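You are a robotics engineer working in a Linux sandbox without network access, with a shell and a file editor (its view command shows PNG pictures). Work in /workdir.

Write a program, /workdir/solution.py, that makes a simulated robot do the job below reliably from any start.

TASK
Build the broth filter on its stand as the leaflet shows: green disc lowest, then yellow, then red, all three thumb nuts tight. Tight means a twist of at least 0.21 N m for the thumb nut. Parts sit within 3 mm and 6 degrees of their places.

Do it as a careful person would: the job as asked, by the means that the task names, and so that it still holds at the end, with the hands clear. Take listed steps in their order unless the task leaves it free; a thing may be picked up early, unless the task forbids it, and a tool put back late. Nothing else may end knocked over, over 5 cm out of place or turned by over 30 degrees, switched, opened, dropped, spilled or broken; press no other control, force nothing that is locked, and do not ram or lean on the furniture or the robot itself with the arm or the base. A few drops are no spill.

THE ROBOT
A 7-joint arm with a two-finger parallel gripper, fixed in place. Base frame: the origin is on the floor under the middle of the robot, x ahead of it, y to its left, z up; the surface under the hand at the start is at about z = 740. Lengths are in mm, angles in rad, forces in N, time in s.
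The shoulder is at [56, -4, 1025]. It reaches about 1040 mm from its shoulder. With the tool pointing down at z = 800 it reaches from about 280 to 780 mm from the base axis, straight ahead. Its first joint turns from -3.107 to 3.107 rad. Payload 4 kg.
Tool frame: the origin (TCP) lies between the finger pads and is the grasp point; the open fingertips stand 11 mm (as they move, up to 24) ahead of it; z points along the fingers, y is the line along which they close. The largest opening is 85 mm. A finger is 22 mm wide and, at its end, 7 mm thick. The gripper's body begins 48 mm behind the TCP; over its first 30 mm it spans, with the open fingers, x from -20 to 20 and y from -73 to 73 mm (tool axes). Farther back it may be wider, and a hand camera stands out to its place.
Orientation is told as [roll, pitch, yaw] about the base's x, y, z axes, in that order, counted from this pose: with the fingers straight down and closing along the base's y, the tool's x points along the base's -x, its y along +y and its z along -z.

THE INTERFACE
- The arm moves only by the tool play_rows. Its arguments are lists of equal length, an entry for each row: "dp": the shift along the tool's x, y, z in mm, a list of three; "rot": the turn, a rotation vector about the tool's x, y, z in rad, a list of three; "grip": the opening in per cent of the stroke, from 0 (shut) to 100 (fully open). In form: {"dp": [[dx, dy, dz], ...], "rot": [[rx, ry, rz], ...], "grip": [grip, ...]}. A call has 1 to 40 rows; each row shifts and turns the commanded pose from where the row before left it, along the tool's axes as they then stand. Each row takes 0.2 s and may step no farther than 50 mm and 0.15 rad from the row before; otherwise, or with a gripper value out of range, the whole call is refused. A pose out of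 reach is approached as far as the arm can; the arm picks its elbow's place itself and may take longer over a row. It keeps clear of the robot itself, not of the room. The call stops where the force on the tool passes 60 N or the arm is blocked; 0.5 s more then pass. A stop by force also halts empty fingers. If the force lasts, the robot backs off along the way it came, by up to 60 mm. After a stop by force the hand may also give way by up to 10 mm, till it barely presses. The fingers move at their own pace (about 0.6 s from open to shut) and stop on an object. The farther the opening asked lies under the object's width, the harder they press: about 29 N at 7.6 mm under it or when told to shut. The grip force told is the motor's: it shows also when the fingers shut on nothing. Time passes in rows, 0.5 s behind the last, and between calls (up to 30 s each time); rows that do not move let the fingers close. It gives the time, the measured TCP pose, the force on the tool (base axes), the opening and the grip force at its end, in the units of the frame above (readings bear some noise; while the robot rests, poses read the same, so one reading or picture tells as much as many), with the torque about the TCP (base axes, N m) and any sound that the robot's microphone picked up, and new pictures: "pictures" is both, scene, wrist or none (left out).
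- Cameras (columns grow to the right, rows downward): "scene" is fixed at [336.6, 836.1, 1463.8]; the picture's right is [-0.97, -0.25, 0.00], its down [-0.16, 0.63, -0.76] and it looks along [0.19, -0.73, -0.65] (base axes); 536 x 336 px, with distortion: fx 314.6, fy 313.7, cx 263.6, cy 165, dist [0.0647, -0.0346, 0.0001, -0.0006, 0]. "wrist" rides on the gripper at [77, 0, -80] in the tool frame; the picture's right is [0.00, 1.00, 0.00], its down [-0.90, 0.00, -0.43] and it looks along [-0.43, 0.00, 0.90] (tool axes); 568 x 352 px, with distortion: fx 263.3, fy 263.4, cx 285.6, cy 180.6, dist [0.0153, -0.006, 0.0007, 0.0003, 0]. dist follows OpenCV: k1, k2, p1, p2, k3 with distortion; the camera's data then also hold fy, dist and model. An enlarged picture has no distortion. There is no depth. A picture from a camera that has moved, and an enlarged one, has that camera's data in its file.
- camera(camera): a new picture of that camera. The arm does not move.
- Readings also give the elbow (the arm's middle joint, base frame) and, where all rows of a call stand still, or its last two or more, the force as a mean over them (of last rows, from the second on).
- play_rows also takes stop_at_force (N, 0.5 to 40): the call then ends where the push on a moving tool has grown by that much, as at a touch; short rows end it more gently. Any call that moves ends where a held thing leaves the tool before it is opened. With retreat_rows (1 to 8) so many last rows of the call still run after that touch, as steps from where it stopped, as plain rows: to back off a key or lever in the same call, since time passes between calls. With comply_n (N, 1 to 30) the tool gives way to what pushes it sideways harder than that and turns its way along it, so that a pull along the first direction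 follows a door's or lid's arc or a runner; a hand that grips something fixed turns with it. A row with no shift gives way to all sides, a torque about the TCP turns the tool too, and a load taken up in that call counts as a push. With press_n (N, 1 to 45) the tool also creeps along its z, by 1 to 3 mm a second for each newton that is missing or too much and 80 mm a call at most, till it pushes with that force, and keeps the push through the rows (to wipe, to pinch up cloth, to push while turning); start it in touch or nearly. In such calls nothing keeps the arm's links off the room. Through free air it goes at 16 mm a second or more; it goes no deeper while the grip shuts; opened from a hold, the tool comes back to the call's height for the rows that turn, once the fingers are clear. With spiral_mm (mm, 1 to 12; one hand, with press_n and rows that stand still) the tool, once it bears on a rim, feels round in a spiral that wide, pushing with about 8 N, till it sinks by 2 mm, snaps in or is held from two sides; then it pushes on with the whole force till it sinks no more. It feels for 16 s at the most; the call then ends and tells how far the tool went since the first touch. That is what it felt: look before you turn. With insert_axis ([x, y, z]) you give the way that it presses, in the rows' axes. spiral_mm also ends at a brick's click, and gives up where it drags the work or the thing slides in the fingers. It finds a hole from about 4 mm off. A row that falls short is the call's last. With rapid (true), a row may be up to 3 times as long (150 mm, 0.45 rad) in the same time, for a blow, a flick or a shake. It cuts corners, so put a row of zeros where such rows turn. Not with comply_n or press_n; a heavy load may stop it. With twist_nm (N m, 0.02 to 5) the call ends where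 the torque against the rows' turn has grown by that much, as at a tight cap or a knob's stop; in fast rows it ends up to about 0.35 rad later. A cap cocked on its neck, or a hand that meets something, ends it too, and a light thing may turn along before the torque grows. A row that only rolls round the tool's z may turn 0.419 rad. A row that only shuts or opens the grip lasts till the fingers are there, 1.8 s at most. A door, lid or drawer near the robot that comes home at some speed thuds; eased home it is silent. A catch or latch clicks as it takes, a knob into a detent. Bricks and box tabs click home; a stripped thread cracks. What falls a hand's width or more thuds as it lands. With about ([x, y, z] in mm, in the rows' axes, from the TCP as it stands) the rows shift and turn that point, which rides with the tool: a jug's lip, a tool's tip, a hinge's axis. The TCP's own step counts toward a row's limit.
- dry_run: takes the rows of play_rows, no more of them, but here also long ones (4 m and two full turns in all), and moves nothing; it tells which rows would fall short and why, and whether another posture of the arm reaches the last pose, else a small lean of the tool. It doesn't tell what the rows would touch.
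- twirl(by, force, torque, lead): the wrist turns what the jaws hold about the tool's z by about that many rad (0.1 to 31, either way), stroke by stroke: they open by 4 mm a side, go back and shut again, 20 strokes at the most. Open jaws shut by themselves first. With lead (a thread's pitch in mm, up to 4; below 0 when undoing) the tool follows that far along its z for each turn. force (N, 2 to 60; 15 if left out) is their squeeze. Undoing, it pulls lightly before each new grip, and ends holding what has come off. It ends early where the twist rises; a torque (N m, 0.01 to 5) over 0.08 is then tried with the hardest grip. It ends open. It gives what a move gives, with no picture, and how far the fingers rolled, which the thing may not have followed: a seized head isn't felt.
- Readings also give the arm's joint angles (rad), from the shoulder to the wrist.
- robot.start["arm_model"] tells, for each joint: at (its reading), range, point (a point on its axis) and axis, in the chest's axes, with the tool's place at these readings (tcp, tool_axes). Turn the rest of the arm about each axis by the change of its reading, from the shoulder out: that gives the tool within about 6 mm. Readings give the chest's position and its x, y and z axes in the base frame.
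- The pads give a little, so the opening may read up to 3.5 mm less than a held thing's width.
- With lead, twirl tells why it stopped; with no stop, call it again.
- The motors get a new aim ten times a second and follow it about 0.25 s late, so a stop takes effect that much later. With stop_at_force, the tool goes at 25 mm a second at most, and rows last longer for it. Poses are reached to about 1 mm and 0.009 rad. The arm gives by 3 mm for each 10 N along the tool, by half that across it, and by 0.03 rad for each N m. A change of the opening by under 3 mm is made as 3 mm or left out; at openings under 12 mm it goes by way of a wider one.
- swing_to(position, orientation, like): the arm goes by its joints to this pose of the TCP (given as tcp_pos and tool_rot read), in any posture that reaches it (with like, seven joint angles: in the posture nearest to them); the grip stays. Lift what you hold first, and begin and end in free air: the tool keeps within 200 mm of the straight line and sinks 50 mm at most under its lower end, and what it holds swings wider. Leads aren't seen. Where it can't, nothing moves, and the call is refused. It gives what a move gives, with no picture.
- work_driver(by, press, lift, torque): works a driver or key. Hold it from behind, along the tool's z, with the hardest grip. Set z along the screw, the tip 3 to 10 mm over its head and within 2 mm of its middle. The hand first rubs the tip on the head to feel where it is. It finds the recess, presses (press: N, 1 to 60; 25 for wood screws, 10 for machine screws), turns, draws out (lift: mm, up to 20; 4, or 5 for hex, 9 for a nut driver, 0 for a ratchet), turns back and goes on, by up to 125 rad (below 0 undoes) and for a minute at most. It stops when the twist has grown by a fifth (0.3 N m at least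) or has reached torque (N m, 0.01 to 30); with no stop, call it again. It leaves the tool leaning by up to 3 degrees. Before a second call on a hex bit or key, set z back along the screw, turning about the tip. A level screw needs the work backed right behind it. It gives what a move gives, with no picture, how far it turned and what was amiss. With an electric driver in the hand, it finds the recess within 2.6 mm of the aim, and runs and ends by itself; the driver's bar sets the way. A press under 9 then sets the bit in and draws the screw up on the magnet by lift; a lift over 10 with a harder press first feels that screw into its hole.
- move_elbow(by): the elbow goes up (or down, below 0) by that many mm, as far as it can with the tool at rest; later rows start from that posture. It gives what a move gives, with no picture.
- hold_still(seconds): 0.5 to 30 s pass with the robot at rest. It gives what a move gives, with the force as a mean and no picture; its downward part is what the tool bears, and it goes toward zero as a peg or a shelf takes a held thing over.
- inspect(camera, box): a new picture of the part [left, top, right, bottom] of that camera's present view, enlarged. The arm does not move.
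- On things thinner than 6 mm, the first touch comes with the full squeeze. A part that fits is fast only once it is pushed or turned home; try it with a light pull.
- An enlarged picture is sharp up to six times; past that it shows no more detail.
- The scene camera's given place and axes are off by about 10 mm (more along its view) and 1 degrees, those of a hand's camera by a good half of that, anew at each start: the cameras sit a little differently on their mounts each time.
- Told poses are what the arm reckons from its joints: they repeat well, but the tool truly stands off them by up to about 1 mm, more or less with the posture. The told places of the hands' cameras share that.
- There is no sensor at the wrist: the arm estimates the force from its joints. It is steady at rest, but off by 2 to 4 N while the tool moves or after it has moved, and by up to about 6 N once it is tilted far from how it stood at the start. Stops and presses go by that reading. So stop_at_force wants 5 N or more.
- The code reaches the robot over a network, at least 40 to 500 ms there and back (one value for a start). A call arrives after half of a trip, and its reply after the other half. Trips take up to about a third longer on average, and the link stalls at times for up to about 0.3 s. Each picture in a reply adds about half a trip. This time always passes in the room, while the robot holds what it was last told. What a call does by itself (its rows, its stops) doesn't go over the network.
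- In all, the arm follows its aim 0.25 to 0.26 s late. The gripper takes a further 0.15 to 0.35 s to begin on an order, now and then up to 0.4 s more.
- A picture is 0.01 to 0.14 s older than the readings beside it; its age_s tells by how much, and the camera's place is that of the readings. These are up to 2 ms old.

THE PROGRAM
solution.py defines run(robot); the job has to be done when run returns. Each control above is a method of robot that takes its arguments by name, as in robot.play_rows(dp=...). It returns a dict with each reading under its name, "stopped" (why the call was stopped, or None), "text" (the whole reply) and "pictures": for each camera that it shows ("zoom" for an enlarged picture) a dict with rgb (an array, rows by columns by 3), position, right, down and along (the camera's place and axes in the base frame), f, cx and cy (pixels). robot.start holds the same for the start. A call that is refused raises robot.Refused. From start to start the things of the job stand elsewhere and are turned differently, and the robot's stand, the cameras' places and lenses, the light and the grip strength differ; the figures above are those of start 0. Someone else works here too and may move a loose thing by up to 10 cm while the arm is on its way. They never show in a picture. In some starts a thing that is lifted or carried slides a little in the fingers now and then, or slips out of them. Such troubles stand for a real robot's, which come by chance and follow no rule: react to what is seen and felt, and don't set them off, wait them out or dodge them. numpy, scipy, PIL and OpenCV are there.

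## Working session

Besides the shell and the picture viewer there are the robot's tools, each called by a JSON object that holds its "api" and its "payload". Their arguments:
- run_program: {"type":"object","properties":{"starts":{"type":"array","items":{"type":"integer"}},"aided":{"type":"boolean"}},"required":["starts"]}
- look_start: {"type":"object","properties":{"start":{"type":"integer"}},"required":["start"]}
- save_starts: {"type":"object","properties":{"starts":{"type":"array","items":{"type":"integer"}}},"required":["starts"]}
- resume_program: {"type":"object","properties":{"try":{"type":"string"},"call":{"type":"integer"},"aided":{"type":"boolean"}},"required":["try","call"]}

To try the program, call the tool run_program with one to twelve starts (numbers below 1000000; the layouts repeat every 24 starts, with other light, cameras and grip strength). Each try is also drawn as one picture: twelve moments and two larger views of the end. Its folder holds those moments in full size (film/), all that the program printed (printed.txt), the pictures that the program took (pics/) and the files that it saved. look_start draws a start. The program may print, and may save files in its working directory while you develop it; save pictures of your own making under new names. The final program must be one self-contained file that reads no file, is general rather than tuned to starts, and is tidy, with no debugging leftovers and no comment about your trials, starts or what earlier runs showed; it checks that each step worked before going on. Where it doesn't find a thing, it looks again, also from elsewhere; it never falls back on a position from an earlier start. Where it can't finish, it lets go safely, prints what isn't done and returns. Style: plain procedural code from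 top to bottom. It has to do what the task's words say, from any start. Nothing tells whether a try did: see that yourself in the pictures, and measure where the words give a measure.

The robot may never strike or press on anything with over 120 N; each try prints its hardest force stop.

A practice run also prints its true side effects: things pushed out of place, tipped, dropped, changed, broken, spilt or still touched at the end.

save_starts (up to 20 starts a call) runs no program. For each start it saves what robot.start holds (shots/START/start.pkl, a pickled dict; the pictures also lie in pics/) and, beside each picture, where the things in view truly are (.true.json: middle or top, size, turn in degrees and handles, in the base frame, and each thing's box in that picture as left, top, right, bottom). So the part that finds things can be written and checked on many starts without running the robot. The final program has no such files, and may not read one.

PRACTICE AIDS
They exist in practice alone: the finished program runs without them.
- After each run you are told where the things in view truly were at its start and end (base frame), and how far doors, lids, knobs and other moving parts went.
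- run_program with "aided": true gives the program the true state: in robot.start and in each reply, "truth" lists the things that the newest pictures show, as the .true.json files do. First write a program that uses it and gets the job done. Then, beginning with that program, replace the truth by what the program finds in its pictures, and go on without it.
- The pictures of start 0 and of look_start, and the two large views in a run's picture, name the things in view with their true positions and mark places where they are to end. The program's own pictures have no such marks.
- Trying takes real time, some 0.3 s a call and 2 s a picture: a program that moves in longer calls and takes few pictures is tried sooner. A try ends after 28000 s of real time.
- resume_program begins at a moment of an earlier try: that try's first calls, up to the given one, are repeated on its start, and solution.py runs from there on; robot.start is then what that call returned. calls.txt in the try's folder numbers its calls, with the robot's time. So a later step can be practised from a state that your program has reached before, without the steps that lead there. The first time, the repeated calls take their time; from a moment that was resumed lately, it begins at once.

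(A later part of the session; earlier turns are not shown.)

```bash
cd /workdir && cat src/h_skills.py
```

```text
# ---------------------------------------------------------------- picking and placing


def sight(thing, reach):
    """Measures a loose thing anew, and which way up it lies. Tells whether it is still about where it was."""
    kind, view = thing.kind, look_at(thing.kind, thing.pose, reach + 3)
    guesses = [thing.pose] if kind in SYMMETRIC else [thing.pose, flipped(kind, thing.pose)]
    poses = [fit_standing([view], kind, guess, reach)[0] for guess in guesses]
    scores = [edge_score(view, kind, pose) - handicap for pose, handicap in zip(poses, (0, 0.05))]
    if max(scores) > 0.33:
        thing.pose = poses[np.argmax(scores)]
    return max(scores) > 0.33


def check_hold():
    """Raises Trouble where the fingers no longer hold the thing."""
    thing, width = now.held, GRIPS[now.held.kind].width
    if not max(1.0, width - 5.5) < now.gap < width + 5:
        now.held, thing.pose = None, now.pose @ now.in_hand
        forget(thing)
        raise Trouble(f"the {thing.kind} is not in the fingers")


def pinch_frame(kind, pose):
    """Where the fingers pinch a held part: y is the line along which they close, z lies nearest to the part's axis."""
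    across = now.pose[:3, 1]
    up = unit(pose[:3, 2] - (pose[:3, 2] @ across) * across)
    frame = shift(apply(pose, Z * GRIPS[kind].waist))
    frame[:3, :3] = np.array([np.cross(across, up), across, up]).T
    return frame


def is_between_pads(kind, pose):
    """Whether a part at a pose would have the place at which it is pinched between the pads."""
    line = np.vstack([circle(GRIPS[kind].offset, height, 72) for height in np.linspace(0, SHAPES[kind].height, 20)])
    x, y, z = apply(inverse(now.pose) @ pose, line).T
    return np.any((np.abs(x) < 13) & (np.abs(y) < 5) & (z < tip_reach(now.gap) + 1.5))


def fit_held(view, kind, pose, turning, handicap):
    """Draws a held part's pose onto a picture's edges as it can slide, or also turn, in the fingers, with a score."""
    if kind in EARED and turning:
        trials = np.array([pose @ turn(Z * spin) for spin in np.arange(-0.2, 0.2, 0.008)])
        pose = trials[edge_scores(view, kind, pose, trials, 0.6).argmax()]
    freedom = np.r_[2, 0.7, 1, turning * np.array([0.04 if kind == "ring" else 0.01, 0.06, 0.06 * (kind in EARED)])]
    for _ in range(2):
        pose, quality = fit([view], kind, pose, freedom, pinch_frame(kind, pose))
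    score = edge_score(view, kind, pose) + certainty(view, kind, pose) / 2 + (quality - 0.45) / 3
    return Record(pose=pose, score=score * is_between_pads(kind, pose) - handicap)


def turned_far(view, kind, pose):
    """Poses that a held part may have after it has turned in the fingers by much."""
    frame, guesses = pinch_frame(kind, pose), []
    ticks = np.linspace(-1, 1, 15) * min(22, size_of(kind))
    shifts = np.array([shift(a * frame[:3, 0] + (b - ticks[-1] / 2) * Z) for a in ticks for b in ticks])
    for angle in np.linspace(-1, 1, 15) * min(1.5, 36 / size_of(kind)):
        turned_pose = frame @ turn(Y * angle) @ inverse(frame) @ pose
        scores = edge_scores(view, kind, turned_pose, shifts @ turned_pose, 0.09 * ticks[-1])
        guesses.append((scores.max(), shifts[scores.argmax()] @ turned_pose))
    spreads = [0.1 * ticks[-1], 1.5 if GRIPS[kind].offset else 0.3, 0.1 * ticks[-1], 0.06 * bool(GRIPS[kind].offset), 0.08, 0]
    return [home_in([view], kind, guess, frame, spreads)[0] for _, guess in sorted(guesses, key=lambda one: -one[0])[:5]]


def measure_hold(view=None):
    """Measures how the held thing lies in the fingers, and tells whether that can be seen.

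    A slide or a turn in them is believed only where it fits clearly better.
    """
    check_hold()
    kind, pose = now.held.kind, now.pose @ now.in_hand
    view = view or look_at(kind, pose, 12)
    pose = fit([view], kind, pose, [0.1, 1, 0.1, 0, 0, 0], now.pose)[0]
    frame = pinch_frame(kind, pose)
    slid = best_shift(view, kind, pose, 9, (frame[:3, 0] * (0.4 if kind == "sleeve" else 1), frame[:3, 2]))
    fits = [fit_held(view, kind, pose, False, 0), fit_held(view, kind, slid, False, 0.03)]
    if kind != "sleeve":
        guesses = (pose, slid, home_in([view], kind, pose, frame, [3, 0.3, 3, 0.08 * (kind == "ring"), 0.15, 0])[0])
        fits += [fit_held(view, kind, guess, True, 0.03 if kind in EARED else 0.07) for guess in guesses]
    best = max(fits, key=lambda one: one.score)
    for _ in range(2):
        if best.score < (0.5 if kind == "sleeve" else 0.6):
            view = look_at(kind, best.pose, min(35, 1.5 * size_of(kind)))
            reach = min(20, size_of(kind) / 2)
            slid = best_shift(view, kind, shift(-Z * reach) @ pose, reach, (frame[:3, 0] * 0.2, Z))
            fits += [fit_held(view, kind, slid, False, 0.06)]
            fits += [fit_held(view, kind, guess, True, 0.12) for guess in turned_far(view, kind, best.pose)]
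            best = max(fits, key=lambda one: one.score)
    if best.score > 0.4:
        now.in_hand = inverse(now.pose) @ best.pose
    return best.score > 0.4


def drag_clear(thing):
    """Draws a thing that cannot be taken where it lies away from what is next to it, with the fingertips on top."""
    tool, way = clearing_drag(thing)
    now.opening = 0.0
    travel(shift(Z * 40) @ tool)
    move(shift(Z * 12) @ tool)
    feel_to(shift(-Z * 6) @ tool, 7)
    play([now.aim] * 2 + [shift(way * far) @ now.aim for far in range(3, 31, 3)],
         press_n=8, insert_axis=(-now.pose[2, :3]).tolist())
    now.aim, thing.pose = now.pose, shift(18 * way) @ thing.pose
    forget(thing)
    rise(40)


def pick(thing, seat):
    """Takes a thing if it can be taken. Tells whether it is held in a way that serves to seat it."""
    kind, hold = thing.kind, GRIPS[thing.kind]
    grasp, serves = choose_grasp(thing, seat) if tilt_of(thing.pose) < 0.01 else (None, False)
    if grasp is None:
        if not study(thing):
            now.things = [other for other in now.things if other is not thing]
            now.mirages.append(thing)
            raise Trouble(f"what looked like the {kind} is none")
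        grasp, serves = choose_grasp(thing, seat) if tilt_of(thing.pose) < 0.25 else (righting_grasp(thing), False)
    if grasp is None:
        thing.tried.append(np.eye(4))
        drag_clear(thing)
        return False
    if tilt_of(thing.pose) < 0.25:
        now.opening, back = hold.opening, Z * (SHAPES[kind].height - hold.tip + 8)
    else:
        now.opening, back = hold.snug, -(thing.pose @ grasp)[:3, 2] * (30 if size_of(kind) < 30 or hold.offset else 50)
    thing.tried.append(grasp)
    near, up = shift(back) @ thing.pose @ grasp, thing.pose[:3, 2]
    over = raised(near, near[2, 3] + 32)
    travel(near if over is None else over)
    for reach in (min(20, 3 + 0.5 * size_of(kind)), 3):
        if not sight(thing, reach):
            forget(thing)
            raise Trouble(f"the {kind} is not where it was")
        if thing.pose[:3, 2] @ up < 0:
            return False
        if reach > 3:
            move(shift(back) @ thing.pose @ grasp)
    if feel_to(thing.pose @ grasp, 9) and not is_near(now.pose, thing.pose @ grasp, 2):
        move(shift(back) @ now.aim)
        raise Trouble(f"the fingers met something beside the {kind}")
    set_gap(0)
    now.held = thing
    now.in_hand = inverse(now.pose) @ thing.pose
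    now.in_hand[1, 3] = inverse(grasp)[1, 3]
    check_hold()
    if kind == "sleeve" and abs(thing.pose[2, 3] - TABLE - BLOCK_TOP) < 4:
        now.things.append(loose("peg", thing.pose))
    rise(35, 15.0)
    return measure_hold() and serves and tilt_of(now.pose @ now.in_hand) < 0.3


def let_go():
    """Opens the fingers where the held thing now rests, and draws the hand up."""
    thing, hold, now.held = now.held, GRIPS[now.held.kind], None
    thing.pose, thing.tried = now.pose @ now.in_hand, []
    set_gap(min(hold.opening, hold.width + 13))
    rise(SHAPES[thing.kind].height - hold.tip + 25, 25.0)


def set_down():
    """Puts the held thing on a free place of the table, upright if the hold allows."""
    thing = now.held
    place = free_place(thing)
    travel(shift(Z * 40) @ putting_down(place))
    seen = measure_hold()
    move(shift(Z * 30) @ putting_down(place))
    feel_to(shift(-Z * 0.5) @ putting_down(place), 7, 5.0)
    let_go()
    if not seen or tilt_of(thing.pose) > (0.17 if thing.kind == "sleeve" else 0.5):
        forget(thing)
    thing.pose = shift([*middle_of(thing.kind, thing.pose)[:2], TABLE]) @ turn(Z * heading_of(thing.pose))


def stack():
    """The parts that sit on the stand's axis, from the top down."""
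    return sorted((t for t in now.things if t.seat is not None and apart(t.seat, np.eye(4)) < 5),
                  key=lambda t: -t.seat[2, 3])


def locate(view, kind, pose):
    """Where a view shows a standing part near a pose, or None."""
    for reach in (5, 14):
        found = fit([view], kind, best_shift(view, kind, pose, reach), [2, 2, 0, 0, 0, 0.01 * (kind in EARED)])[0]
        if edge_score(view, kind, found) > (0.33 if kind in ("rods", "funnel") else 0.4):
            return found
    return None


def sight_seat(kind):
    """Measures anew the held thing and the stand. Returns by how much the top of the stack is off the stand's axis."""
    if kind in ON_RODS:
        mark, local, shown = "rods", np.eye(4), np.vstack([np.array(RODS) + Z * h for h in (ROD_TOP, ROD_TOP - 25)])
    elif kind == "beaker":
        mark, local, shown = "stand", np.eye(4), circle(60, PLATE_TOP, 12)
    else:
        mark, local = stack()[0].kind, stack()[0].seat
        shown = apply(local, circle(52, SHAPES[mark].height, 12))
    held = apply(now.pose @ now.in_hand, SHAPES[kind].cloud)
    view = close_up(np.vstack([apply(now.stand.pose, shown), held]), 9)
    if not measure_hold(view) or tilt_of(now.pose @ now.in_hand) > 0.25:
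        back_off()
        set_down()
        raise Trouble(f"the {kind} had shifted in the fingers")
    view.covers = covers()
    top = base = locate(view, mark, now.stand.pose @ local)
    if kind in STACKED:
        funnel = things_of("funnel")[0]
        seen = locate(look_at("funnel", funnel.pose, 6), "funnel", funnel.pose)
        base = top if seen is None else seen @ inverse(funnel.seat) @ local
    if base is not None:
        set_stand(base @ inverse(local))
    elif not now.stand_checked:
        raise Trouble("the stand is not as it was")
    return np.zeros(3) if top is None else top[:3, 3] - base[:3, 3]


def seat_held(seat):
    """Brings the held thing over its seat and lowers it till it rests there. Returns the seat as it is turned."""
    kind, entry, aside = now.held.kind, entry_height(now.held.kind, seat), np.zeros(3)
    cost, seat = best_seating(kind, seat, now.in_hand, obstacles())
    if cost == np.inf:
        raise Trouble(f"the {kind} cannot be seated as it is held")

    def over(height):
        return shift(aside + Z * height) @ now.stand.pose @ seat @ inverse(now.in_hand)

    def height():
        return now.pose[2, 3] - over(0)[2, 3]

    travel(over(entry + 25))
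    for _ in range(3):
        aside = sight_seat(kind)
        if is_near(now.aim, over(entry + 25), 3):
            break
        move(over(entry + 25))
    move(over(entry + 12))
    move(over(entry + 4))
    feel_to(over(entry - (7.5 if kind == "nut" else 9)), 12 if kind == "nut" else 8, 3.0)
    if height() > entry - 2.8:
        play([now.aim] * 2, press_n=8, spiral_mm=5, insert_axis=(-now.pose[2, :3]).tolist())
        now.aim = now.pose
        if height() < entry - 2.8:
            found = (over(0)[:3, 3] - now.pose[:3, 3]) * [1, 1, 0]
            now.in_hand = inverse(now.pose) @ shift(found) @ now.pose @ now.in_hand
    if height() < entry - 2.8 and kind != "nut" and height() > 0.5:
        feel_to(over(-3), 13, 5.0)
    if height() > {"nut": entry - 2.8, "washer": 7}.get(kind, 3):
        raise Trouble(f"the {kind} did not go down to its seat")
    if kind in STACKED:
        # The stack has play: draw it onto the axis, and ease off so that the opening fingers do not drag it.
        move(shift(-aside) @ over(height() + 1.2), 2.0)
    return seat


def sits(kind, seat):
    """The pose in which a look shows a part on its seat, or None. Those of the stack must show clearly."""
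    place, reach = now.stand.pose @ seat, 7 if kind in STACKED else 2
    view = look_at(kind, place, 6 + reach)
    pose = fit([view], kind, best_shift(view, kind, place, reach), [2, 2, 1, 0.03, 0.03, 0])[0]
    least = {"sleeve": 0.27, "washer": 0.27, "funnel": 0.38, "hopper": 0.38}.get(kind, 0.54)
    error = middle_of(kind, pose) - middle_of(kind, place)
    if (edge_score(view, kind, pose) > least and tilt_of(pose) < 0.04 + 1 / size_of(kind)
            and np.linalg.norm(error[:2]) < reach + 1 and abs(error[2]) < 2.5
            and (kind != "washer" or colour_at(view, apply(pose, circle(8.5, 8, 24)))[0] == "grey")):
        return pose
    return None


def check_seated(thing, from_here=False):
    """Tells whether a part is seen on its seat, from one of several sides, and forgets it if not.

    A part of the stack that is off the stand's axis is noted as loose, so that it is set in once more.
    """
    poses = outlooks(middle_of(thing.kind, thing.pose), (260, 300, 220), 3)
    for _ in chain([now.pose] * from_here, visits(poses)):
        pose = sits(thing.kind, thing.seat)
        if pose is not None:
            if thing.kind in STACKED and apart(pose, thing.pose) > 2.2 and now.reseatings < 4:
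                now.reseatings += 1
                thing.seat, thing.pose = None, shift(pose[:3, 3] - thing.pose[:3, 3]) @ thing.pose
            return True
    forget(thing)
    return False


def back_off():
    """Goes straight up till the hand and its load are over the things near them."""
    points = obstacles()
    near = points[np.linalg.norm(points[:, :2] - now.pose[:2, 3], axis=1) < 110, 2]
    hand = hand_corners(now.gap) if now.held is None else np.vstack([hand_corners(now.gap), load_points()])
    if now.held is None and now.opening == 0:
        set_gap(now.gap + 8)
    rise(max(20, near.max(initial=TABLE + 40) + 20 - apply(now.pose, hand)[:, 2].min()))
```

```bash
cd /workdir && cat src/c_arm.py
```

```text
# ---------------------------------------------------------------- the arm

def note(reply):
    """Keeps the readings of a reply. The aim is the pose that the motors were last told."""
    now.pose = shift(reply["tcp_pos"])
    now.pose[:3, :3] = Rotation.from_euler("xyz", reply["tool_rot"]).as_matrix() @ np.diag([-1.0, 1, -1])
    now.aim = now.pose
    now.force = np.array(reply["contact_force"])
    now.twist = float(np.array(reply["wrist_torque"]) @ now.pose[:3, 2])
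    now.gap = reply["finger_gap"]
    now.joints = np.array(reply["joint angles"])
    return reply


def learn_arm(start):
    """Takes the lengths of the arm's links from its model."""
    model = start["arm_model"]
    point = np.array(model["point"]) + start["chest position"]
    now.shoulder = np.array([point[0, 0], point[0, 1], point[1, 2]])
    now.upper, now.fore = np.linalg.norm(point[3] - point[1]), np.linalg.norm(point[5] - point[3])
    now.wrist = np.linalg.norm(np.array(model["tcp"]) + start["chest position"] - point[5])


def posture(pose, nearest=315):
    """The joint angles for a tool pose with the elbow up, or None where it is too near a limit or the robot's body."""
    wrist = pose[:3, 3] - now.wrist * pose[:3, 2] - now.shoulder
    span = np.linalg.norm(wrist)
    cosine = (span ** 2 - now.upper ** 2 - now.fore ** 2) / (2 * now.upper * now.fore)
    if not np.cos(2.42) < cosine < np.cos(0.3) or np.hypot(pose[0, 3], pose[1, 3]) < nearest:
        return None
    q1, q4 = np.arctan2(wrist[1], wrist[0]), np.arccos(cosine)
    q2 = np.arccos(wrist[2] / span) - np.arctan2(now.fore * np.sin(q4), now.upper + now.fore * cosine)
    m = (turn(Z * q1) @ turn(Y * (q2 + q4))).T @ pose @ turn(Z * np.pi)
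    q5, q6, q7 = -np.arctan2(m[1, 2], m[0, 2]), np.arccos(m[2, 2]), -np.arctan2(m[2, 1], -m[2, 0])
    if q2 < -0.3 or abs(q1) > 1.9 or abs(q5) > 1.7 or not 0.35 < q6 < 1.98 or abs(q7) > 2.8:
        return None
    return np.array([q1, q2, 0, q4, q5, q6, q7])


def arm_at(q):
    """The elbow's place and the tool's pose for joint angles."""
    elbow = (shift(now.shoulder) @ turn(Z * q[0]) @ turn(Y * q[1]) @ shift(Z * now.upper) @ turn(-Z * q[2]))
    tool = (elbow @ turn(Y * q[3]) @ shift(Z * now.fore) @ turn(-Z * q[4]) @ turn(Y * q[5])
            @ turn(-Z * (q[6] + np.pi)) @ shift(Z * now.wrist))
    return elbow[:3, 3], tool


def tip_reach(gap):
    """How far the fingertips stand ahead of the TCP at an opening."""
    return np.sqrt(57.2 ** 2 - (gap / 2 - 5.2) ** 2) - 32.9


def mirrored(boxes):
    return np.array(boxes + [((a[0], -b[1], a[2]), (b[0], -a[1], b[2])) for a, b in boxes], float)


def finger_outline(gap):
    """What the camera sees of the fingers, as boxes in the tool frame: (low corner, high corner)."""
    tip, half = tip_reach(gap), gap / 2
    return mirrored([((-11, half, tip - 40), (11, half + 7, tip)), ((-9, half, tip - 40), (9, half + 12.5, tip - 6)),
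                     ((-18, half, tip - 60), (18, half + 30, tip - 40))])


def finger_boxes(gap):
    """The room that the fingers take, whose backs widen like wedges."""
    tip, half = tip_reach(gap), gap / 2
    return mirrored([((-11, half, tip - 40), (11, half + 7, tip))]
                    + [((-9, half, tip - 40), (9, half + back, tip - up)) for up, back in ((6, 15), (15, 20), (27, 26))]
                    + [((-18, max(half - 12, 0), tip - 60), (18, half + 30, tip - 40)),
                       ((-18, 0, -105), (18, 60 + 13 * gap / STROKE, tip - 60))])


# The palm, the camera on its bracket, the housing behind it and the plug box on the far side.
HAND_BOXES = np.array([((-22, -40, -100), (22, 40, -48)), ((37, -14, -130), (98, 14, -81)),
                       ((35, -47, -168), (82, 47, -135)), ((-54, -19, -125), (-30, 19, -84))], float)


def hand_corners(gap):
    boxes = np.vstack([finger_boxes(gap), HAND_BOXES])
    corners = [np.stack([boxes[:, i, 0], boxes[:, j, 1], boxes[:, k, 2]], 1)
               for i in (0, 1) for j in (0, 1) for k in (0, 1)]
    return np.vstack(corners + [circle(46, -now.wrist, 8)])


def obstacles(leaving_out=()):
    """Surface points of all known things that stand still."""
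    clouds = [apply(t.pose, SHAPES[t.kind].cloud) for t in now.things
              if t is not now.held and not any(t is other for other in leaving_out)]
    return np.vstack(clouds + [np.zeros(3)])


def segment_distance(points, a, b):
    share = np.clip((points - a) @ (b - a) / ((b - a) @ (b - a)), 0, 1)
    return np.linalg.norm(points - a - share[:, None] * (b - a), axis=1).min()


def clearance(pose, gap, points, q=None, load=None):
    """How near the hand, its load (points in the tool frame) and the arm come to points."""
    local = apply(inverse(pose), points)
    room = min(60, segment_distance(local, -Z * 110, -Z * 250) - 39,
               segment_distance(local, -Z * 260, -Z * now.wrist) - 48)
    near = local[np.linalg.norm(local + Z * 40, axis=1) < 220]
    boxes = np.vstack([finger_boxes(gap), HAND_BOXES])
    if load is not None:
        boxes = np.vstack([boxes, [(load.min(0), load.max(0))]])
    if len(near):
        outside = np.maximum(boxes[:, 0] - near[:, None], near[:, None] - boxes[:, 1])
        room = min(room, np.sqrt((np.maximum(outside, 0) ** 2).sum(2).min()))
    if q is not None:
        elbow = arm_at(q)[0]
        room = min(room, segment_distance(points, elbow, apply(pose, -Z * now.wrist)) - 65,
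                   segment_distance(points, now.shoulder, elbow) - 70)
    return room


def overhang(pose, gap):
    """How far the hand stands out over the area that the things span, toward walls and leaflet."""
    corners = apply(pose, hand_corners(gap))[:, :2]
    return max(0.0, (corners @ now.area[:, :2].T + now.area[:, 2]).max())


def play(poses, gaps=None, **options):
    """Runs the tool through poses, with an opening for each. Returns why it was stopped, or None."""
    gaps = [now.opening] * len(poses) if gaps is None else gaps
    for first in range(0, len(poses), 40):
        path, now.opening = [now.aim] + poses[first:first + 40], gaps[first:first + 40][-1]
        steps = list(zip(path, path[1:]))
        reply = note(now.robot.play_rows(
            dp=[(a[:3, :3].T @ (b[:3, 3] - a[:3, 3])).round(4).tolist() for a, b in steps],
            rot=[turn_between(a, b).round(6).tolist() for a, b in steps],
            grip=[100 * gap / STROKE for gap in gaps[first:first + 40]], **options))
        if now.held is not None:
            check_hold()
        if reply["stopped"]:
            return reply["stopped"]
        if "out of reach" not in reply["text"]:
            lag = np.linalg.norm(now.pose[:3, 3] - path[-1][:3, 3])
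            now.aim = between(path[-1], now.pose, [0.3 / max(1.2, lag)])[0] if lag < 12 else now.pose
    return None


def paced(way, step):
    """Rows along a list of poses, at most step apart and eased in and out."""
    lengths = [max(np.linalg.norm(b[:3, 3] - a[:3, 3]) / step, np.linalg.norm(turn_between(a, b)) / 0.13, 1e-6)
               for a, b in zip(way, way[1:])]
    marks = np.r_[0, np.cumsum(lengths)]
    count = int(np.ceil(marks[-1])) + (1 if marks[-1] > 1 else 0)
    speeds = np.ones(count)
    speeds[[0, -1]] = 0.5
    rows = []
    for mark in np.cumsum(speeds) / speeds.sum() * marks[-1]:
        i = min(np.searchsorted(marks, mark), len(lengths)) - 1
        rows += between(way[i], way[i + 1], [(mark - marks[i]) / lengths[i]])
    return rows


def move(pose, step=30.0, **options):
    """Goes straight to a pose. Returns why it was stopped, or None."""
    return play(paced([now.aim, pose], step), **options)


def feel_to(pose, force, step=5.0):
    """Goes gently to a pose. Tells whether it met something: the force reading is rough, so a touch has to repeat."""
    touch = None
    for _ in range(5):
        stopped = move(pose, step, stop_at_force=force)
        if not stopped:
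            return False
        if "force" not in stopped or (touch is not None and is_near(now.pose, touch, 1.3)):
            break
        touch = now.pose
    return True


def set_gap(gap):
    play([now.aim], [float(np.clip(gap, 0, STROKE))])


def raised(pose, height):
    """The pose lifted to a height, and drawn toward the robot as far as its reach asks."""
    inward = unit((now.shoulder - pose[:3, 3]) * [1, 1, 0])
    for pull in (0, 20, -20, 40, -40, 70, -70, 100, 140, 180, 230):
        lifted = shift(Z * max(0, height - pose[2, 3]) + inward * pull) @ pose
        if posture(lifted) is not None:
            return lifted
    return None


def rise(by, step=30.0):
    """Goes up by so much, or by as much of it as the arm can."""
    for share in (1, 0.8, 0.6, 0.4):
        pose = raised(now.aim, now.aim[2, 3] + by * share)
        if pose is not None:
            return move(pose, step)
    return move(shift(Z * by / 2) @ now.aim, step)


def straight_way(a, b):
    return between(a, b, np.linspace(0, 1, int(np.linalg.norm(b[:3, 3] - a[:3, 3]) / 9) + 2))


def joint_way(a, b):
    """Poses between two reachable ones, as the joints turn evenly."""
    qa, qb = posture(a), posture(b)
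    count = int(np.abs(qb - qa).max() / 0.05 + np.linalg.norm(b[:3, 3] - a[:3, 3]) / 9) + 2
    return [arm_at(q)[1] for q in np.linspace(qa, qb, count)]


def load_points():
    return None if now.held is None else apply(now.in_hand, SHAPES[now.held.kind].cloud)


def spare_room(legs, gap, points, load, least):
    """By how much a way of three legs (up, across, down) stays farther from the things than it has to."""
    start, goal = legs[0][0], legs[2][-1]
    near = [min(28.0, clearance(pose, gap, points, posture(pose), load)) - 3 for pose in (start, goal)]
    allowed = max(overhang(start, gap), overhang(goal, gap), 60) + 10
    spare = np.inf
    for number, leg in enumerate(legs):
        i = 0
        while i < len(leg) and spare > least:
            pose = leg[i]
            room = clearance(pose, gap, points, posture(pose), load)
            if room < min(near + [9]):
                return -np.inf
            wanted = (near[0], min(28, near[0] + apart(pose, start) / 5, near[1] + apart(pose, goal) / 5), near[1])[number]
            spare = min(spare, room - wanted, (allowed - overhang(pose, gap)) / 4,
                        pose[2, 3] - min(start[2, 3], goal[2, 3], TABLE + 170) + 12)
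            i += max(1, int(room / 14))
    return spare


def way_between(start, goal):
    """The lowest way from one pose to another that keeps clear of the things, or None."""
    points, load, gap = obstacles(), load_points(), max(now.gap, now.opening)
    best = (-25, None)
    lowest = max(min(start[2, 3], goal[2, 3]), TABLE + 190 if apart(start, goal) > 70 else 0)
    for height in np.arange(lowest, max(start[2, 3], goal[2, 3], 1170) + 40, 40):
        for pulls in ((0, 0), (0, 90), (90, 0), (90, 90)):
            a, b = (raised(shift(unit((now.shoulder - p[:3, 3]) * [1, 1, 0]) * pull) @ p, height)
                    for p, pull in zip((start, goal), pulls))
            if a is None or b is None:
                continue
            legs = [straight_way(start, a), joint_way(a, b), straight_way(b, goal)]
            spare = spare_room(legs, gap, points, load, best[0])
            if spare > best[0]:
                best = (spare, legs[0] + legs[1] + legs[2])
            if spare >= 0:
                return best[1]
    return best[1]


def way_to(goal):
    """A way to a pose, if need be by a detour to one side of its start or end."""
    way = way_between(now.aim, goal)
    for angle, end in product((0.2, -0.2, 0.4, -0.4), (now.aim, goal)):
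        via = raised(shift(now.shoulder) @ turn(Z * angle) @ shift(-now.shoulder) @ end, TABLE + 200)
        if (way is None and via is not None and overhang(via, now.gap) < 60
                and clearance(via, max(now.gap, now.opening), obstacles(), posture(via), load_points()) > 28):
            there = way_between(now.aim, via)
            on = there and way_between(via, goal)
            way = on and there + on
    if way is None:
        raise NoWay("there is no clear way for the arm")
    return way


def travel(goal):
    """Goes to a pose round or over the things. Where there is most room, a strayed elbow is put back up."""
    way, stopped = way_to(goal), None
    if abs(now.joints[2]) > 0.4:
        points, load = obstacles(), load_points()
        room = [clearance(pose, now.gap, points, None, load) for pose in way[::4]]
        if max(room) > 45:
            i = 4 * int(np.argmax(room))
            stopped = (i and play(paced(way[:i + 1], 42.0))) or swing(way[i])
            way = [now.aim] + way[min(i + 1, len(way) - 1):]
    stopped = stopped or play(paced(way, 42.0))
    if not stopped and not is_near(now.pose, goal, 8):
        stopped = swing(goal)
    if stopped:
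        raise Trouble(f"the arm was stopped on its way ({stopped})")
    if not is_near(now.pose, goal, 15):
        raise NoWay("the arm fell short")
    lag = np.linalg.norm(now.pose[:3, 3] - now.aim[:3, 3])
    now.aim = between(now.pose, now.aim, [0.7 / max(0.7, lag)])[0]


def visits(poses):
    """Goes to one pose after the other, and passes over those that the arm cannot get to."""
    for pose in poses:
        try:
            travel(pose)
        except NoWay:
            continue
        yield pose


def swing(pose):
    """Goes to a pose by the joints, with the elbow up, if that way is clear. Returns why it was stopped, or None."""
    goal, points, load = posture(pose), obstacles(), load_points()
    if goal is None or any(clearance(arm_at(q)[1], now.gap, points, q, load) < 20 for q in np.linspace(now.joints, goal, 30)):
        return None
    angles = Rotation.from_matrix(pose[:3, :3] @ np.diag([-1.0, 1, -1])).as_euler("xyz")
    try:
        reply = note(now.robot.swing_to(position=pose[:3, 3].tolist(), orientation=angles.tolist(),
                                        like=posture(pose).tolist()))
    except now.robot.Refused:
        return None
    if now.held is not None:
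        check_hold()
    if is_near(now.pose, pose, 2.5):
        now.aim = pose
    return reply["stopped"]
```

```bash
cd /workdir && cat src/g_grasp.py src/i_nuts.py
```

```text
# ---------------------------------------------------------------- choosing grasps

def grip(width, opening, tip, waist, offset=0.0, roll=0.0, pitch=0.0):
    """How a part is taken: the heights on it of the fingertips and of the pinch, and for a wall its radius."""
    return Record(width=width, opening=opening, snug=opening if offset else min(opening, width + 9),
                  tip=tip, waist=waist, offset=offset, roll=roll, pitch=pitch)


GRIPS = {"sleeve": grip(18, 40, 50, 60, pitch=-0.7), "beaker": grip(64, 82, 60, 60), "funnel": grip(72, 85, 13, 19),
         "green": grip(72, 85, 12, 15), "yellow": grip(72, 85, 12, 15), "red": grip(72, 85, 12, 15),
         "ring": grip(6.5, 22, 11.6, 13, offset=38.2), "hopper": grip(5, 22, 37, 46, offset=35.1, roll=0.245),
         "washer": grip(22, 33, 0.5, 4), "nut": grip(28, 40, 6.5, 10.5)}
SWIVEL = 0.83
ON_RODS = {"sleeve": 0.0, "washer": 0.0, "nut": 0.0, "funnel": 0.0, "hopper": 11.0}


def grasp_of(kind, side, lean):
    """The tool's pose in a part's frame, with the camera toward the part's x and the pads centred on the part."""
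    hold = GRIPS[kind]
    pitch = hold.pitch + lean
    slope, bite = abs(np.tan(pitch)) + 1e-6, min(15, 0.6 * (SHAPES[kind].height - hold.tip))
    from_corner = (min(bite / slope, 22 / np.cos(pitch) - bite * slope) - bite * slope) / 2
    tip = [np.sign(pitch) * (11 * np.cos(pitch) - from_corner), side * hold.offset, hold.tip + 11 * abs(np.sin(pitch))]
    return shift(tip) @ turn(-X * side * hold.roll) @ hand_axes(0, pitch) @ shift(-Z * tip_reach(hold.width))


def hand_cost(poses, gap, points):
    """How ill the hand fits at some poses: out of reach, near things, or out toward a wall."""
    cost = 0.0
    for pose in poses:
        q = posture(pose, 265)
        if q is None or apply(pose, hand_corners(gap))[:, 2].min() < TABLE:
            return np.inf
        room = clearance(pose, gap, points, q)
        if room < 1.5:
            return np.inf
        cost = max(cost, max(0, 18 - room) ** 2 / 25 + max(0, overhang(pose, gap) - 25) ** 2 / 70
                   + 0.15 * q[6] ** 2 + 0.5 * q[4] ** 2 + 20 * max(0, 0.45 - q[3]))
    return cost


def entry_height(kind, seat):
    """How far over its seat a part begins to bear on the rods or on what lies under it."""
    return ROD_TOP - ON_RODS[kind] - seat[2, 3] if kind in ON_RODS else 6.0 if kind == "beaker" else 7.5


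def wrench_heading(seat):
    """The hand's heading at a nut's rod that keeps both fingers as far from the hopper as can be."""
    heading = heading_of(now.stand.pose) + np.arctan2(seat[1, 3], seat[0, 3])
    return heading if np.cos(heading - azimuth_of((now.stand.pose @ seat)[:3, 3])) > 0 else heading + np.pi


def best_seating(kind, seat, in_hand, points):
    """The cost of seating a part that is held so, and the seat turned as suits the hand best."""
    spins = np.radians(np.arange(0, 360, 120 if kind in EARED else 10))
    entry, options = entry_height(kind, seat), []
    heights = (0, entry / 2, entry + 25)
    if kind == "nut":
        spins = [wrench_heading(seat) + SWIVEL - heading_of(now.stand.pose @ seat @ inverse(in_hand))]
        heights = (entry, entry + 25)
    for spin in spins:
        pose = now.stand.pose @ seat @ turn(Z * spin) @ inverse(in_hand)
        way = [shift(Z * up) @ pose for up in heights]
        options.append((hand_cost(way, GRIPS[kind].opening, points), seat @ turn(Z * spin)))
    return min(options, key=lambda option: option[0])


def choose_grasp(thing, seat):
    """The best tool pose in an upright thing's frame, or None, and whether it serves to seat the thing as well."""
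    kind, points, picks = thing.kind, obstacles([thing]), []
    for lean in (0, 0.14, -0.14, 0.28, -0.28, 0.45, -0.45, 0.62, -0.62):
        for side in (1, -1) if GRIPS[kind].offset else (1,):
            for spin in range(0, 360, 10):
                grasp = turn(Z * np.radians(spin)) @ grasp_of(kind, side, lean)
                way = [thing.pose @ grasp, shift(Z * 45) @ thing.pose @ grasp]
                cost = hand_cost(way, GRIPS[kind].opening, points) + 14 * abs(lean)
                cost += sum(8 for tried in thing.tried if is_near(grasp, tried, 40))
                if cost < np.inf:
                    picks.append((cost, grasp, (lean, side, spin % 120 if kind in EARED else 0)))
    if not picks:
        return None, False
    picks.sort(key=lambda pick: pick[0])
    best, seatings = (picks[0][0] + 14, picks[0][1], False), {}
    for cost, grasp, hold in picks:
        if cost < best[0] and abs(hold[0]) <= (0 if kind == "nut" else 0.3):
            if hold not in seatings:
                seatings[hold] = best_seating(kind, seat, inverse(grasp), points)[0]
            if cost + seatings[hold] < best[0]:
                best = (cost + seatings[hold], grasp, True)
    return best[1:]


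def righting_grasp(thing):
    """The best tool pose, in the frame of a thing that does not stand upright, for setting it upright, or None."""
    kind, hold, points, picks = thing.kind, GRIPS[thing.kind], obstacles([thing]), []
    own, over = apply(thing.pose, SHAPES[kind].cloud), tilt_of(thing.pose) > 2.8
    poses = [thing.pose] + [flipped(kind, thing.pose)] * int(kind in SYMMETRIC and tilt_of(thing.pose) > 1.2)
    waists = [SHAPES[kind].height - hold.waist if over and hold.waist > 30 else hold.waist] + [74] * (kind == "sleeve")
    for pose, waist in product(poses, waists):
        axis = pose[:3, 2]
        for heading in np.arctan2(axis[1], axis[0]) + np.arange(0, 2 * np.pi, np.pi / 8 if over else np.pi):
            for pitch, side in product(np.arange(-1.05, 1.1, 0.15), (1, -1) if hold.offset else (0,)):
                axes = shift(apply(pose, Z * waist)) @ hand_axes(heading, pitch)
                lean = np.arccos(np.clip(-axes[:3, 2] @ axis, -1, 1))
                for depth, aside in product((8, 5, 2.5, 1, -0.5), (0, 4, -4, 7, -7)):
                    tool = axes @ shift([aside, side * hold.offset, depth - tip_reach(hold.width)])
                    cost = (6 * pitch ** 2 + 6 * min(lean, 1) ** 2 + 25 * max(0, lean - 0.8) + 50 / (depth + 2) ** 2
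                            + aside ** 2 / 16 + 0.2 * (waist - waists[0])
                            + sum(8 for tried in thing.tried if is_near(pose @ tried, tool, 20)))
                    picks.append((cost, tool, pose))
    best = (np.inf, None, None)
    for cost, tool, pose in sorted(picks, key=lambda pick: pick[0]):
        way = [tool @ shift(-Z * back) for back in (0, 12, 30)]
        if cost < best[0] and min(clearance(step, hold.snug, own) for step in way) > 1:
            best = min(best, (cost + hand_cost(way, hold.snug, points), tool, pose), key=lambda pick: pick[0])
    if best[1] is None:
        return None
    thing.pose = best[2]
    return inverse(thing.pose) @ best[1]


def clearing_drag(thing):
    """The tool's pose with the shut fingertips on top of a thing, and the way that draws it to where there is more room."""
    own, points, options = apply(thing.pose, SHAPES[thing.kind].cloud), obstacles([thing]), []
    in_the_way = cKDTree(points[points[:, 2] > max(TABLE, own[:, 2].min()) + 5, :2])
    way = max(circle(1, 0, 16), key=lambda way: np.sqrt(np.minimum(in_the_way.query((own + 18 * way)[:, :2])[0], 35)).mean())
    for share, heading, pitch in product((0.5, 0.3, 0.7, 0.15, 0.85), np.arange(16) * np.pi / 8, (0, 0.25, -0.25, 0.5, -0.5)):
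        spot = np.r_[apply(thing.pose, Z * share * SHAPES[thing.kind].height)[:2], own[:, 2].max()]
        axes = hand_axes(heading, pitch)
        tool = shift(spot) @ axes @ shift([8 * np.sign(pitch), 0, -tip_reach(0)])
        cost = hand_cost([shift(Z * 40) @ tool, tool, shift(15 * way) @ tool, shift(30 * way) @ tool], 0, points)
        options.append((cost + 10 * abs(pitch) + 8 * abs(share - 0.5) - 2 * abs(axes[:3, 0] @ way), tool))
    cost, tool = min(options, key=lambda option: option[0])
    if cost == np.inf:
        raise Trouble(f"the {thing.kind} cannot be reached as it lies")
    return tool, way


def putting_down(place):
    """The tool's pose that puts the held thing on a place of the table, as nearly upright as the hand allows."""
    kind, points, options = now.held.kind, obstacles(), []
    for spin in np.radians(np.arange(0, 360, 15)):
        upright = turn(Z * spin) @ inverse(now.in_hand)
        lean = np.pi - tilt_of(upright)
        for allowed in {min(lean, most) for most in (0.6, 0.8, 0.95, 1.1, 1.25, 1.4)}:
            pose = turn(unit(np.cross(upright[:3, 2], -Z)) * (lean - allowed)) @ upright
            part = pose @ now.in_hand
            pose = rested(kind, shift(place[:3, 3] - middle_of(kind, part)) @ part, TABLE) @ inverse(now.in_hand)
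            corners = np.vstack([hand_corners(GRIPS[kind].width), hand_corners(GRIPS[kind].opening)])
            drop = max(0, TABLE + 0.5 - apply(pose, corners)[:, 2].min())
            pose = shift(Z * drop) @ pose
            cost = hand_cost([pose, shift(Z * 45) @ pose], GRIPS[kind].opening, points)
            options.append((cost + 60 * (lean - allowed) + drop, pose))
    cost, pose = min(options, key=lambda option: option[0])
    if cost == np.inf:
        raise Trouble(f"the {kind} cannot be put down")
    return pose


def free_place(thing):
    """A pose on the table, among the places where the parts lay, that is clear and easy to reach."""
    points, table = obstacles([thing]), ConvexHull(now.spread).equations
    grid = np.stack(np.meshgrid(np.arange(-600, 800, 15.0), np.arange(-800, 800, 15.0)), -1).reshape(-1, 2)
    grid = grid[(grid @ table[:, :2].T + table[:, 2]).max(1) < -SHAPES[thing.kind].radius - 20]
    room = cKDTree(points[:, :2]).query(grid)[0] - SHAPES[thing.kind].radius
    tall = cKDTree(apply(now.stand.pose, RODS)[:, :2]).query(grid)[0]
    span = np.linalg.norm(grid - now.shoulder[:2], axis=1)
    cost = (3 * np.maximum(0, 70 - room) + np.maximum(0, 170 - tall) + np.maximum(0, np.abs(span - 510) - 70)
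            + 0.05 * np.linalg.norm(grid - thing.pose[:2, 3], axis=1))
    return shift([*grid[cost.argmin()], TABLE])


# ---------------------------------------------------------------- the thumb nuts

LEAD = 1.35 / (2 * np.pi)
NUT_SEAT = PLATE_TOP + 231.0
NUT_OPEN = 35.0
TWIST = 0.3


def wrench_pose(nut, swivel, rise=0.0):
    """The tool's pose at a nut on its rod, at a height that serves all along the thread."""
    place = apply(now.stand.pose, [*nut.seat[:2, 3], NUT_SEAT + 1.0 + rise]) + nut.offset
    return shift(place) @ turn(Z * (wrench_heading(nut.seat) + swivel)) @ grasp_of("nut", 1, 0)


def roll_rows(nut, start, end):
    return [wrench_pose(nut, swivel) for swivel in np.linspace(start, end, int(abs(end - start) / 0.23) + 2)[1:]]


def sight_nut(nut, reach):
    """Measures a nut on its rod from both ends of a stroke. Returns how far it is over its washer."""
    hopper, views = things_of("hopper")[0], []
    shown = np.vstack([apply(t.pose, SHAPES[t.kind].cloud) for t in (nut, hopper)])
    rise = max(0.0, now.aim[2, 3] - wrench_pose(nut, 0)[2, 3])
    if now.opening != NUT_OPEN:
        set_gap(NUT_OPEN)
    for swivel in (-SWIVEL, SWIVEL):
        if not is_near(now.aim, wrench_pose(nut, swivel, rise), 6):
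            move(wrench_pose(nut, swivel, rise))
        views.append(close_up(shown, 5))
    pose = best_shift(views[1], "hopper", hopper.pose, 5)
    for _ in range(2):
        pose, quality = fit(views, "hopper", pose, [2, 2, 1, 0.002, 0.002, 0.02])
    if quality < 0.2:
        raise Trouble("the stand is not where it was")
    stand = pose @ inverse(hopper.seat)
    set_stand(shift([*stand[:2, 3], TABLE]) @ turn(Z * heading_of(stand)))
    seen = best_shift(views[1], "nut", stand @ nut.seat, reach, (Z, now.pose[:3, 1] * 1.5 / reach))
    for _ in range(2):
        seen, quality = fit(views, "nut", seen, [1.5, 1.5, 1.5, 0, 0, 0])
    if quality < 0.22:
        nut.tried.append(now.pose)
        if len(nut.tried) > 1:
            forget(nut)
        raise Trouble("the nut is not on its rod")
    nut.seat[2, 3] = (inverse(stand) @ seen)[2, 3]
    nut.pose = now.stand.pose @ nut.seat
    nut.offset = (seen[:3, 3] - nut.pose[:3, 3]) * [1, 1, 0]
    return nut.seat[2, 3] - NUT_SEAT


def check_nut(stopped=None):
    if stopped or not 24 < now.gap < 31:
        raise Trouble("the fingers lost the nut on its rod")


def turn_on(nut, strokes):
    """Turns a nut on by some strokes, which are short so that the fingers clear the hopper. Ends holding it."""
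    forth, back = roll_rows(nut, SWIVEL, -SWIVEL), roll_rows(nut, -SWIVEL, SWIVEL)
    move(back[-1])
    for done in range(0, strokes, 2):
        count, skip = min(2, strokes - done), 0 if done else 1 + len(back)
        poses = ([forth[-1]] + back + [back[-1]] + forth) * count
        gaps = ([NUT_OPEN] * (1 + len(back)) + [0.0] * (1 + len(forth))) * count
        check_nut(play(poses[skip:], gaps[skip:]))


def run_down(nut):
    """Turns a nut down its thread till it meets its washer, but no farther: one nut alone would tilt the hopper."""
    for _ in range(6):
        strokes = min(16, round((sight_nut(nut, 3) - 0.2) / (2 * SWIVEL * LEAD)))
        if strokes > 0:
            turn_on(nut, strokes)
            nut.seat[2, 3] -= strokes * 2 * SWIVEL * LEAD
            nut.pose = now.stand.pose @ nut.seat
        if strokes < 5:
            return
    raise Trouble("a nut does not go down its thread")


def start_nut(seat):
    """Gives the held nut its first turn on the rod, and leaves it there."""
    nut, rod = now.held, now.stand.pose @ seat
    play([rod @ shift(-Z * LEAD * angle) @ turn(-Z * angle) @ inverse(rod) @ now.aim
          for angle in np.linspace(0, 2 * SWIVEL, 15)[1:]])
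    nut.seat, nut.offset, nut.tried = shift([*seat[:2, 3], ROD_TOP - 6]), np.zeros(3), []
    now.held, nut.pose = None, now.stand.pose @ nut.seat


def leave_nut():
    set_gap(NUT_OPEN)
    rise(26)


def holds_twist(nut):
    """Takes a nut anew and tries to turn it on. Tells whether it withstood the twist."""
    back = roll_rows(nut, -SWIVEL, SWIVEL)
    check_nut(play([now.aim] + back + [back[-1]], [NUT_OPEN] * (1 + len(back)) + [0.0]))
    stopped = play(roll_rows(nut, SWIVEL, -SWIVEL), twist_nm=TWIST)
    check_nut()
    return bool(stopped)


def tighten():
    """Draws the nuts down in turn, till all three withstand the twist one after the other."""
    nuts, in_a_row = [nut for nut in things_of("nut") if nut.seat is not None], 0
    for visit in range(24):
        nut = nuts[visit % 3]
        now.opening = NUT_OPEN
        travel(wrench_pose(nut, -SWIVEL, 22))
        run_down(nut)
        turn_on(nut, 2 if visit < 3 else 1)
        in_a_row = in_a_row + 1 if holds_twist(nut) else 0
        leave_nut()
        if in_a_row == 3:
            return
    raise Trouble("the nuts did not get tight")
```

```bash
cd /workdir && cat dev/falls.py; python dev/falls.py '03[569]*'; python dev/falls.py '043*'; cat dev/hook.py
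```

```text
# natural and deliberate falls: height, and how many calls the recovery took
import glob,re,sys
for p in sorted(glob.glob('/workdir/runs/'+sys.argv[1])):
    L=open(p+'/detail.txt').read().split('\n');out=[]
    for i,l in enumerate(L):
        if 'not in the fingers' in l:
            prev=[x for x in L[max(0,i-3):i] if re.match(r'   #\d+',x)][-1];forced=any('DROP' in x for x in L[i-3:i])
            n=int(re.match(r'   #(\d+)',prev)[1]);z=float(re.search(r'p\[.*?, .*?, (.*?)\]',prev)[1])
            step=[x for x in L[:i] if x.startswith('==')][-1].split()[1]
            nxt=[int(x.split()[3]) for x in L[i:] if x.startswith('==') and int(x.split()[1])>int(step)]
            if not forced or len(sys.argv)>2: out.append(f"{'*'*forced}{l.split()[1][:-1]}@{z-740:.0f}:{nxt[0]-n if nxt else 'FAIL'}")
    if out: print(p.split('/')[-1],' '.join(out))
035_start1 ring@71:24
035_start15 sleeve@192:FAIL sleeve@42:FAIL
035_start17 sleeve@267:33
035_start6 funnel@62:25 ring@72:32 ring@188:12
035_start7 nut@42:48
036_start14 ring@256:181 ring@255:130 ring@255:87
036_start17 funnel@315:15
036_start6 funnel@69:27 ring@71:18 nut@351:45 nut@330:157
039_start18 beaker@383:428 ring@72:24
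043_start34 sleeve@123:62
043_start37 ring@351:46
043_start38 beaker@259:136
043_start39 beaker@120:26 ring@211:80 ring@347:169 ring@40:63 nut@192:FAIL
043_start41 ring@351:29
043_start44 ring@350:73

# ================= DEV HOOKS
import pickle, time, traceback
LOG=[]
class Spy:
    def __init__(s,r): s.r=r; s.start=r.start; s.Refused=r.Refused; s.n=0; s.truth={}; s.t=0; s.last=None; s.rec('start',{},r.start)
    def rec(s,name,kw,rep):
        pics={}
        for c,p in (rep.get('pictures') or {}).items():
            p=dict(p);p['jpg']=cv2.imencode('.jpg',np.asarray(p.pop('rgb')),[1,97,cv2.IMWRITE_JPEG_SAMPLING_FACTOR,cv2.IMWRITE_JPEG_SAMPLING_FACTOR_444])[1];pics[c]=p
        LOG.append((s.n,name,kw,{k:v for k,v in rep.items() if k!='pictures'},pics))
        s.t=rep.get('time_s',s.t)
        t=rep.get('truth')
        if t is not None: s.last=t['things'] if isinstance(t,dict) else t
    def __getattr__(s,name):
        def f(**kw):
            try: rep=getattr(s.r,name)(**kw)
            except s.Refused as e:
                DETAIL.append('   REFUSED '+name+str(e)[:300]);raise
            s.n+=1;s.rec(name,kw,rep)
            if name not in('inspect','camera') and (VERBOSE or rep.get('stopped')):
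                ex={k:v for k,v in kw.items() if k not in('dp','rot','grip','position','orientation','like')}
                extra=[l for l in rep['text'].split('\n') if l.split(':')[0] not in('time_s','tcp_pos','tool_rot','contact_force','wrist_torque','finger_gap','grasp_force','joint angles','elbow','chest position','chest axes','joints allow a turn about the tool\'s z of')]
                DETAIL.append(f"   #{s.n} t{rep.get('time_s')} {name} n{len(kw.get('dp',[]))} {ex or ''} p{rep.get('tcp_pos')} F{rep.get('contact_force')} g{rep.get('finger_gap')} q3={rep['joint angles'][2]} "+' | '.join(extra))
            return rep
        return f
VERBOSE=True
def truth(name,near=None):
    L=[t for t in now.robot.last or [] if name in t['name']]
    if near is not None: L=sorted(L,key=lambda t:np.linalg.norm(np.array(t['centre'])-near))[:1]
    return [(t['centre'],t['yaw'],t['tilt']) for t in L]
def overlay(view,kind,pose,name):
    im=cv2.resize(view.rgb[...,::-1],None,fx=2,fy=2,interpolation=cv2.INTER_CUBIC)
    im=(255*(im/255.)**0.7).astype('u1')
    P,_=edges_of(kind,pose,view)
    if len(P):
        for u in project(view,apply(pose,P)): cv2.circle(im,tuple(np.round(u*2+.5).astype(int).tolist()),1,(0,0,255) if kind!='red' else (0,255,0),-1)
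    cv2.imwrite(name,im,[1,88])
FITS=[];DETAIL=[]
_fit=fit
def fit(views,kind,pose,freedom,frame=None,mount_freedom=None):
    out,q=_fit(views,kind,pose,freedom,frame,mount_freedom)
    n=now.robot.n
    FITS.append((n,kind,pose,out,q,now.mount.copy()))
    if FITPRINT: DETAIL.append(f"   fit#{n} {kind} q{q:.2f} e{edge_scores(views[0],kind,out,out[None],0.35)[0]:.2f} at {out[:3,3].round(1).tolist()} moved {(out[:3,3]-pose[:3,3]).round(1).tolist()} turn {np.degrees(turn_between(pose,out)).round(1).tolist()}")
    return out,q
FITPRINT=True
_run=globals().get('run')
def run(robot):
    t0=time.process_time()
    try: (globals().get('experiment') or _run)(Spy(robot))
    except Exception as e: print(repr(e),[f'{f.name}:{f.lineno}' for f in traceback.extract_tb(e.__traceback__)])
    print('cpu',round(time.process_time()-t0),'calls',len(LOG))
    open('detail.txt','w').write('\n'.join(DETAIL))
    pickle.dump((LOG,FITS),open('log.pkl','wb'))
CKPT={}
def checkpoint(label):
    CKPT[now.robot.n]=pickle.dumps((label,{k:v for k,v in vars(now).items() if k not in('robot','slopes')}))
    DETAIL.append(f'== {label} call {now.robot.n} t {now.robot.t}');open('detail.txt','w').write('\n'.join(DETAIL))
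    pickle.dump(CKPT,open('ckpt.pkl','wb'))
def restore(robot,run,n):
    import glob
    label,d=pickle.loads(pickle.load(open(f'/workdir/runs/{run}/ckpt.pkl','rb'))[n])
    vars(now).update(d);now.slopes=[];now.robot=robot;robot.n=n;note(robot.start);now.opening=vars(now).get('opening',vars(now).get('grip',100)*.85);return label
def tr(name,near):
    L=[t for t in now.robot.last or [] if name in t['name']]
    L=sorted(L,key=lambda t:np.linalg.norm(np.array(t['centre'])-near))[:1]
    return [(t['centre'],t['foot_top_z'],t['tilt']) for t in L]
NAME=dict(green='fine',yellow='medium',red='coarse')
```

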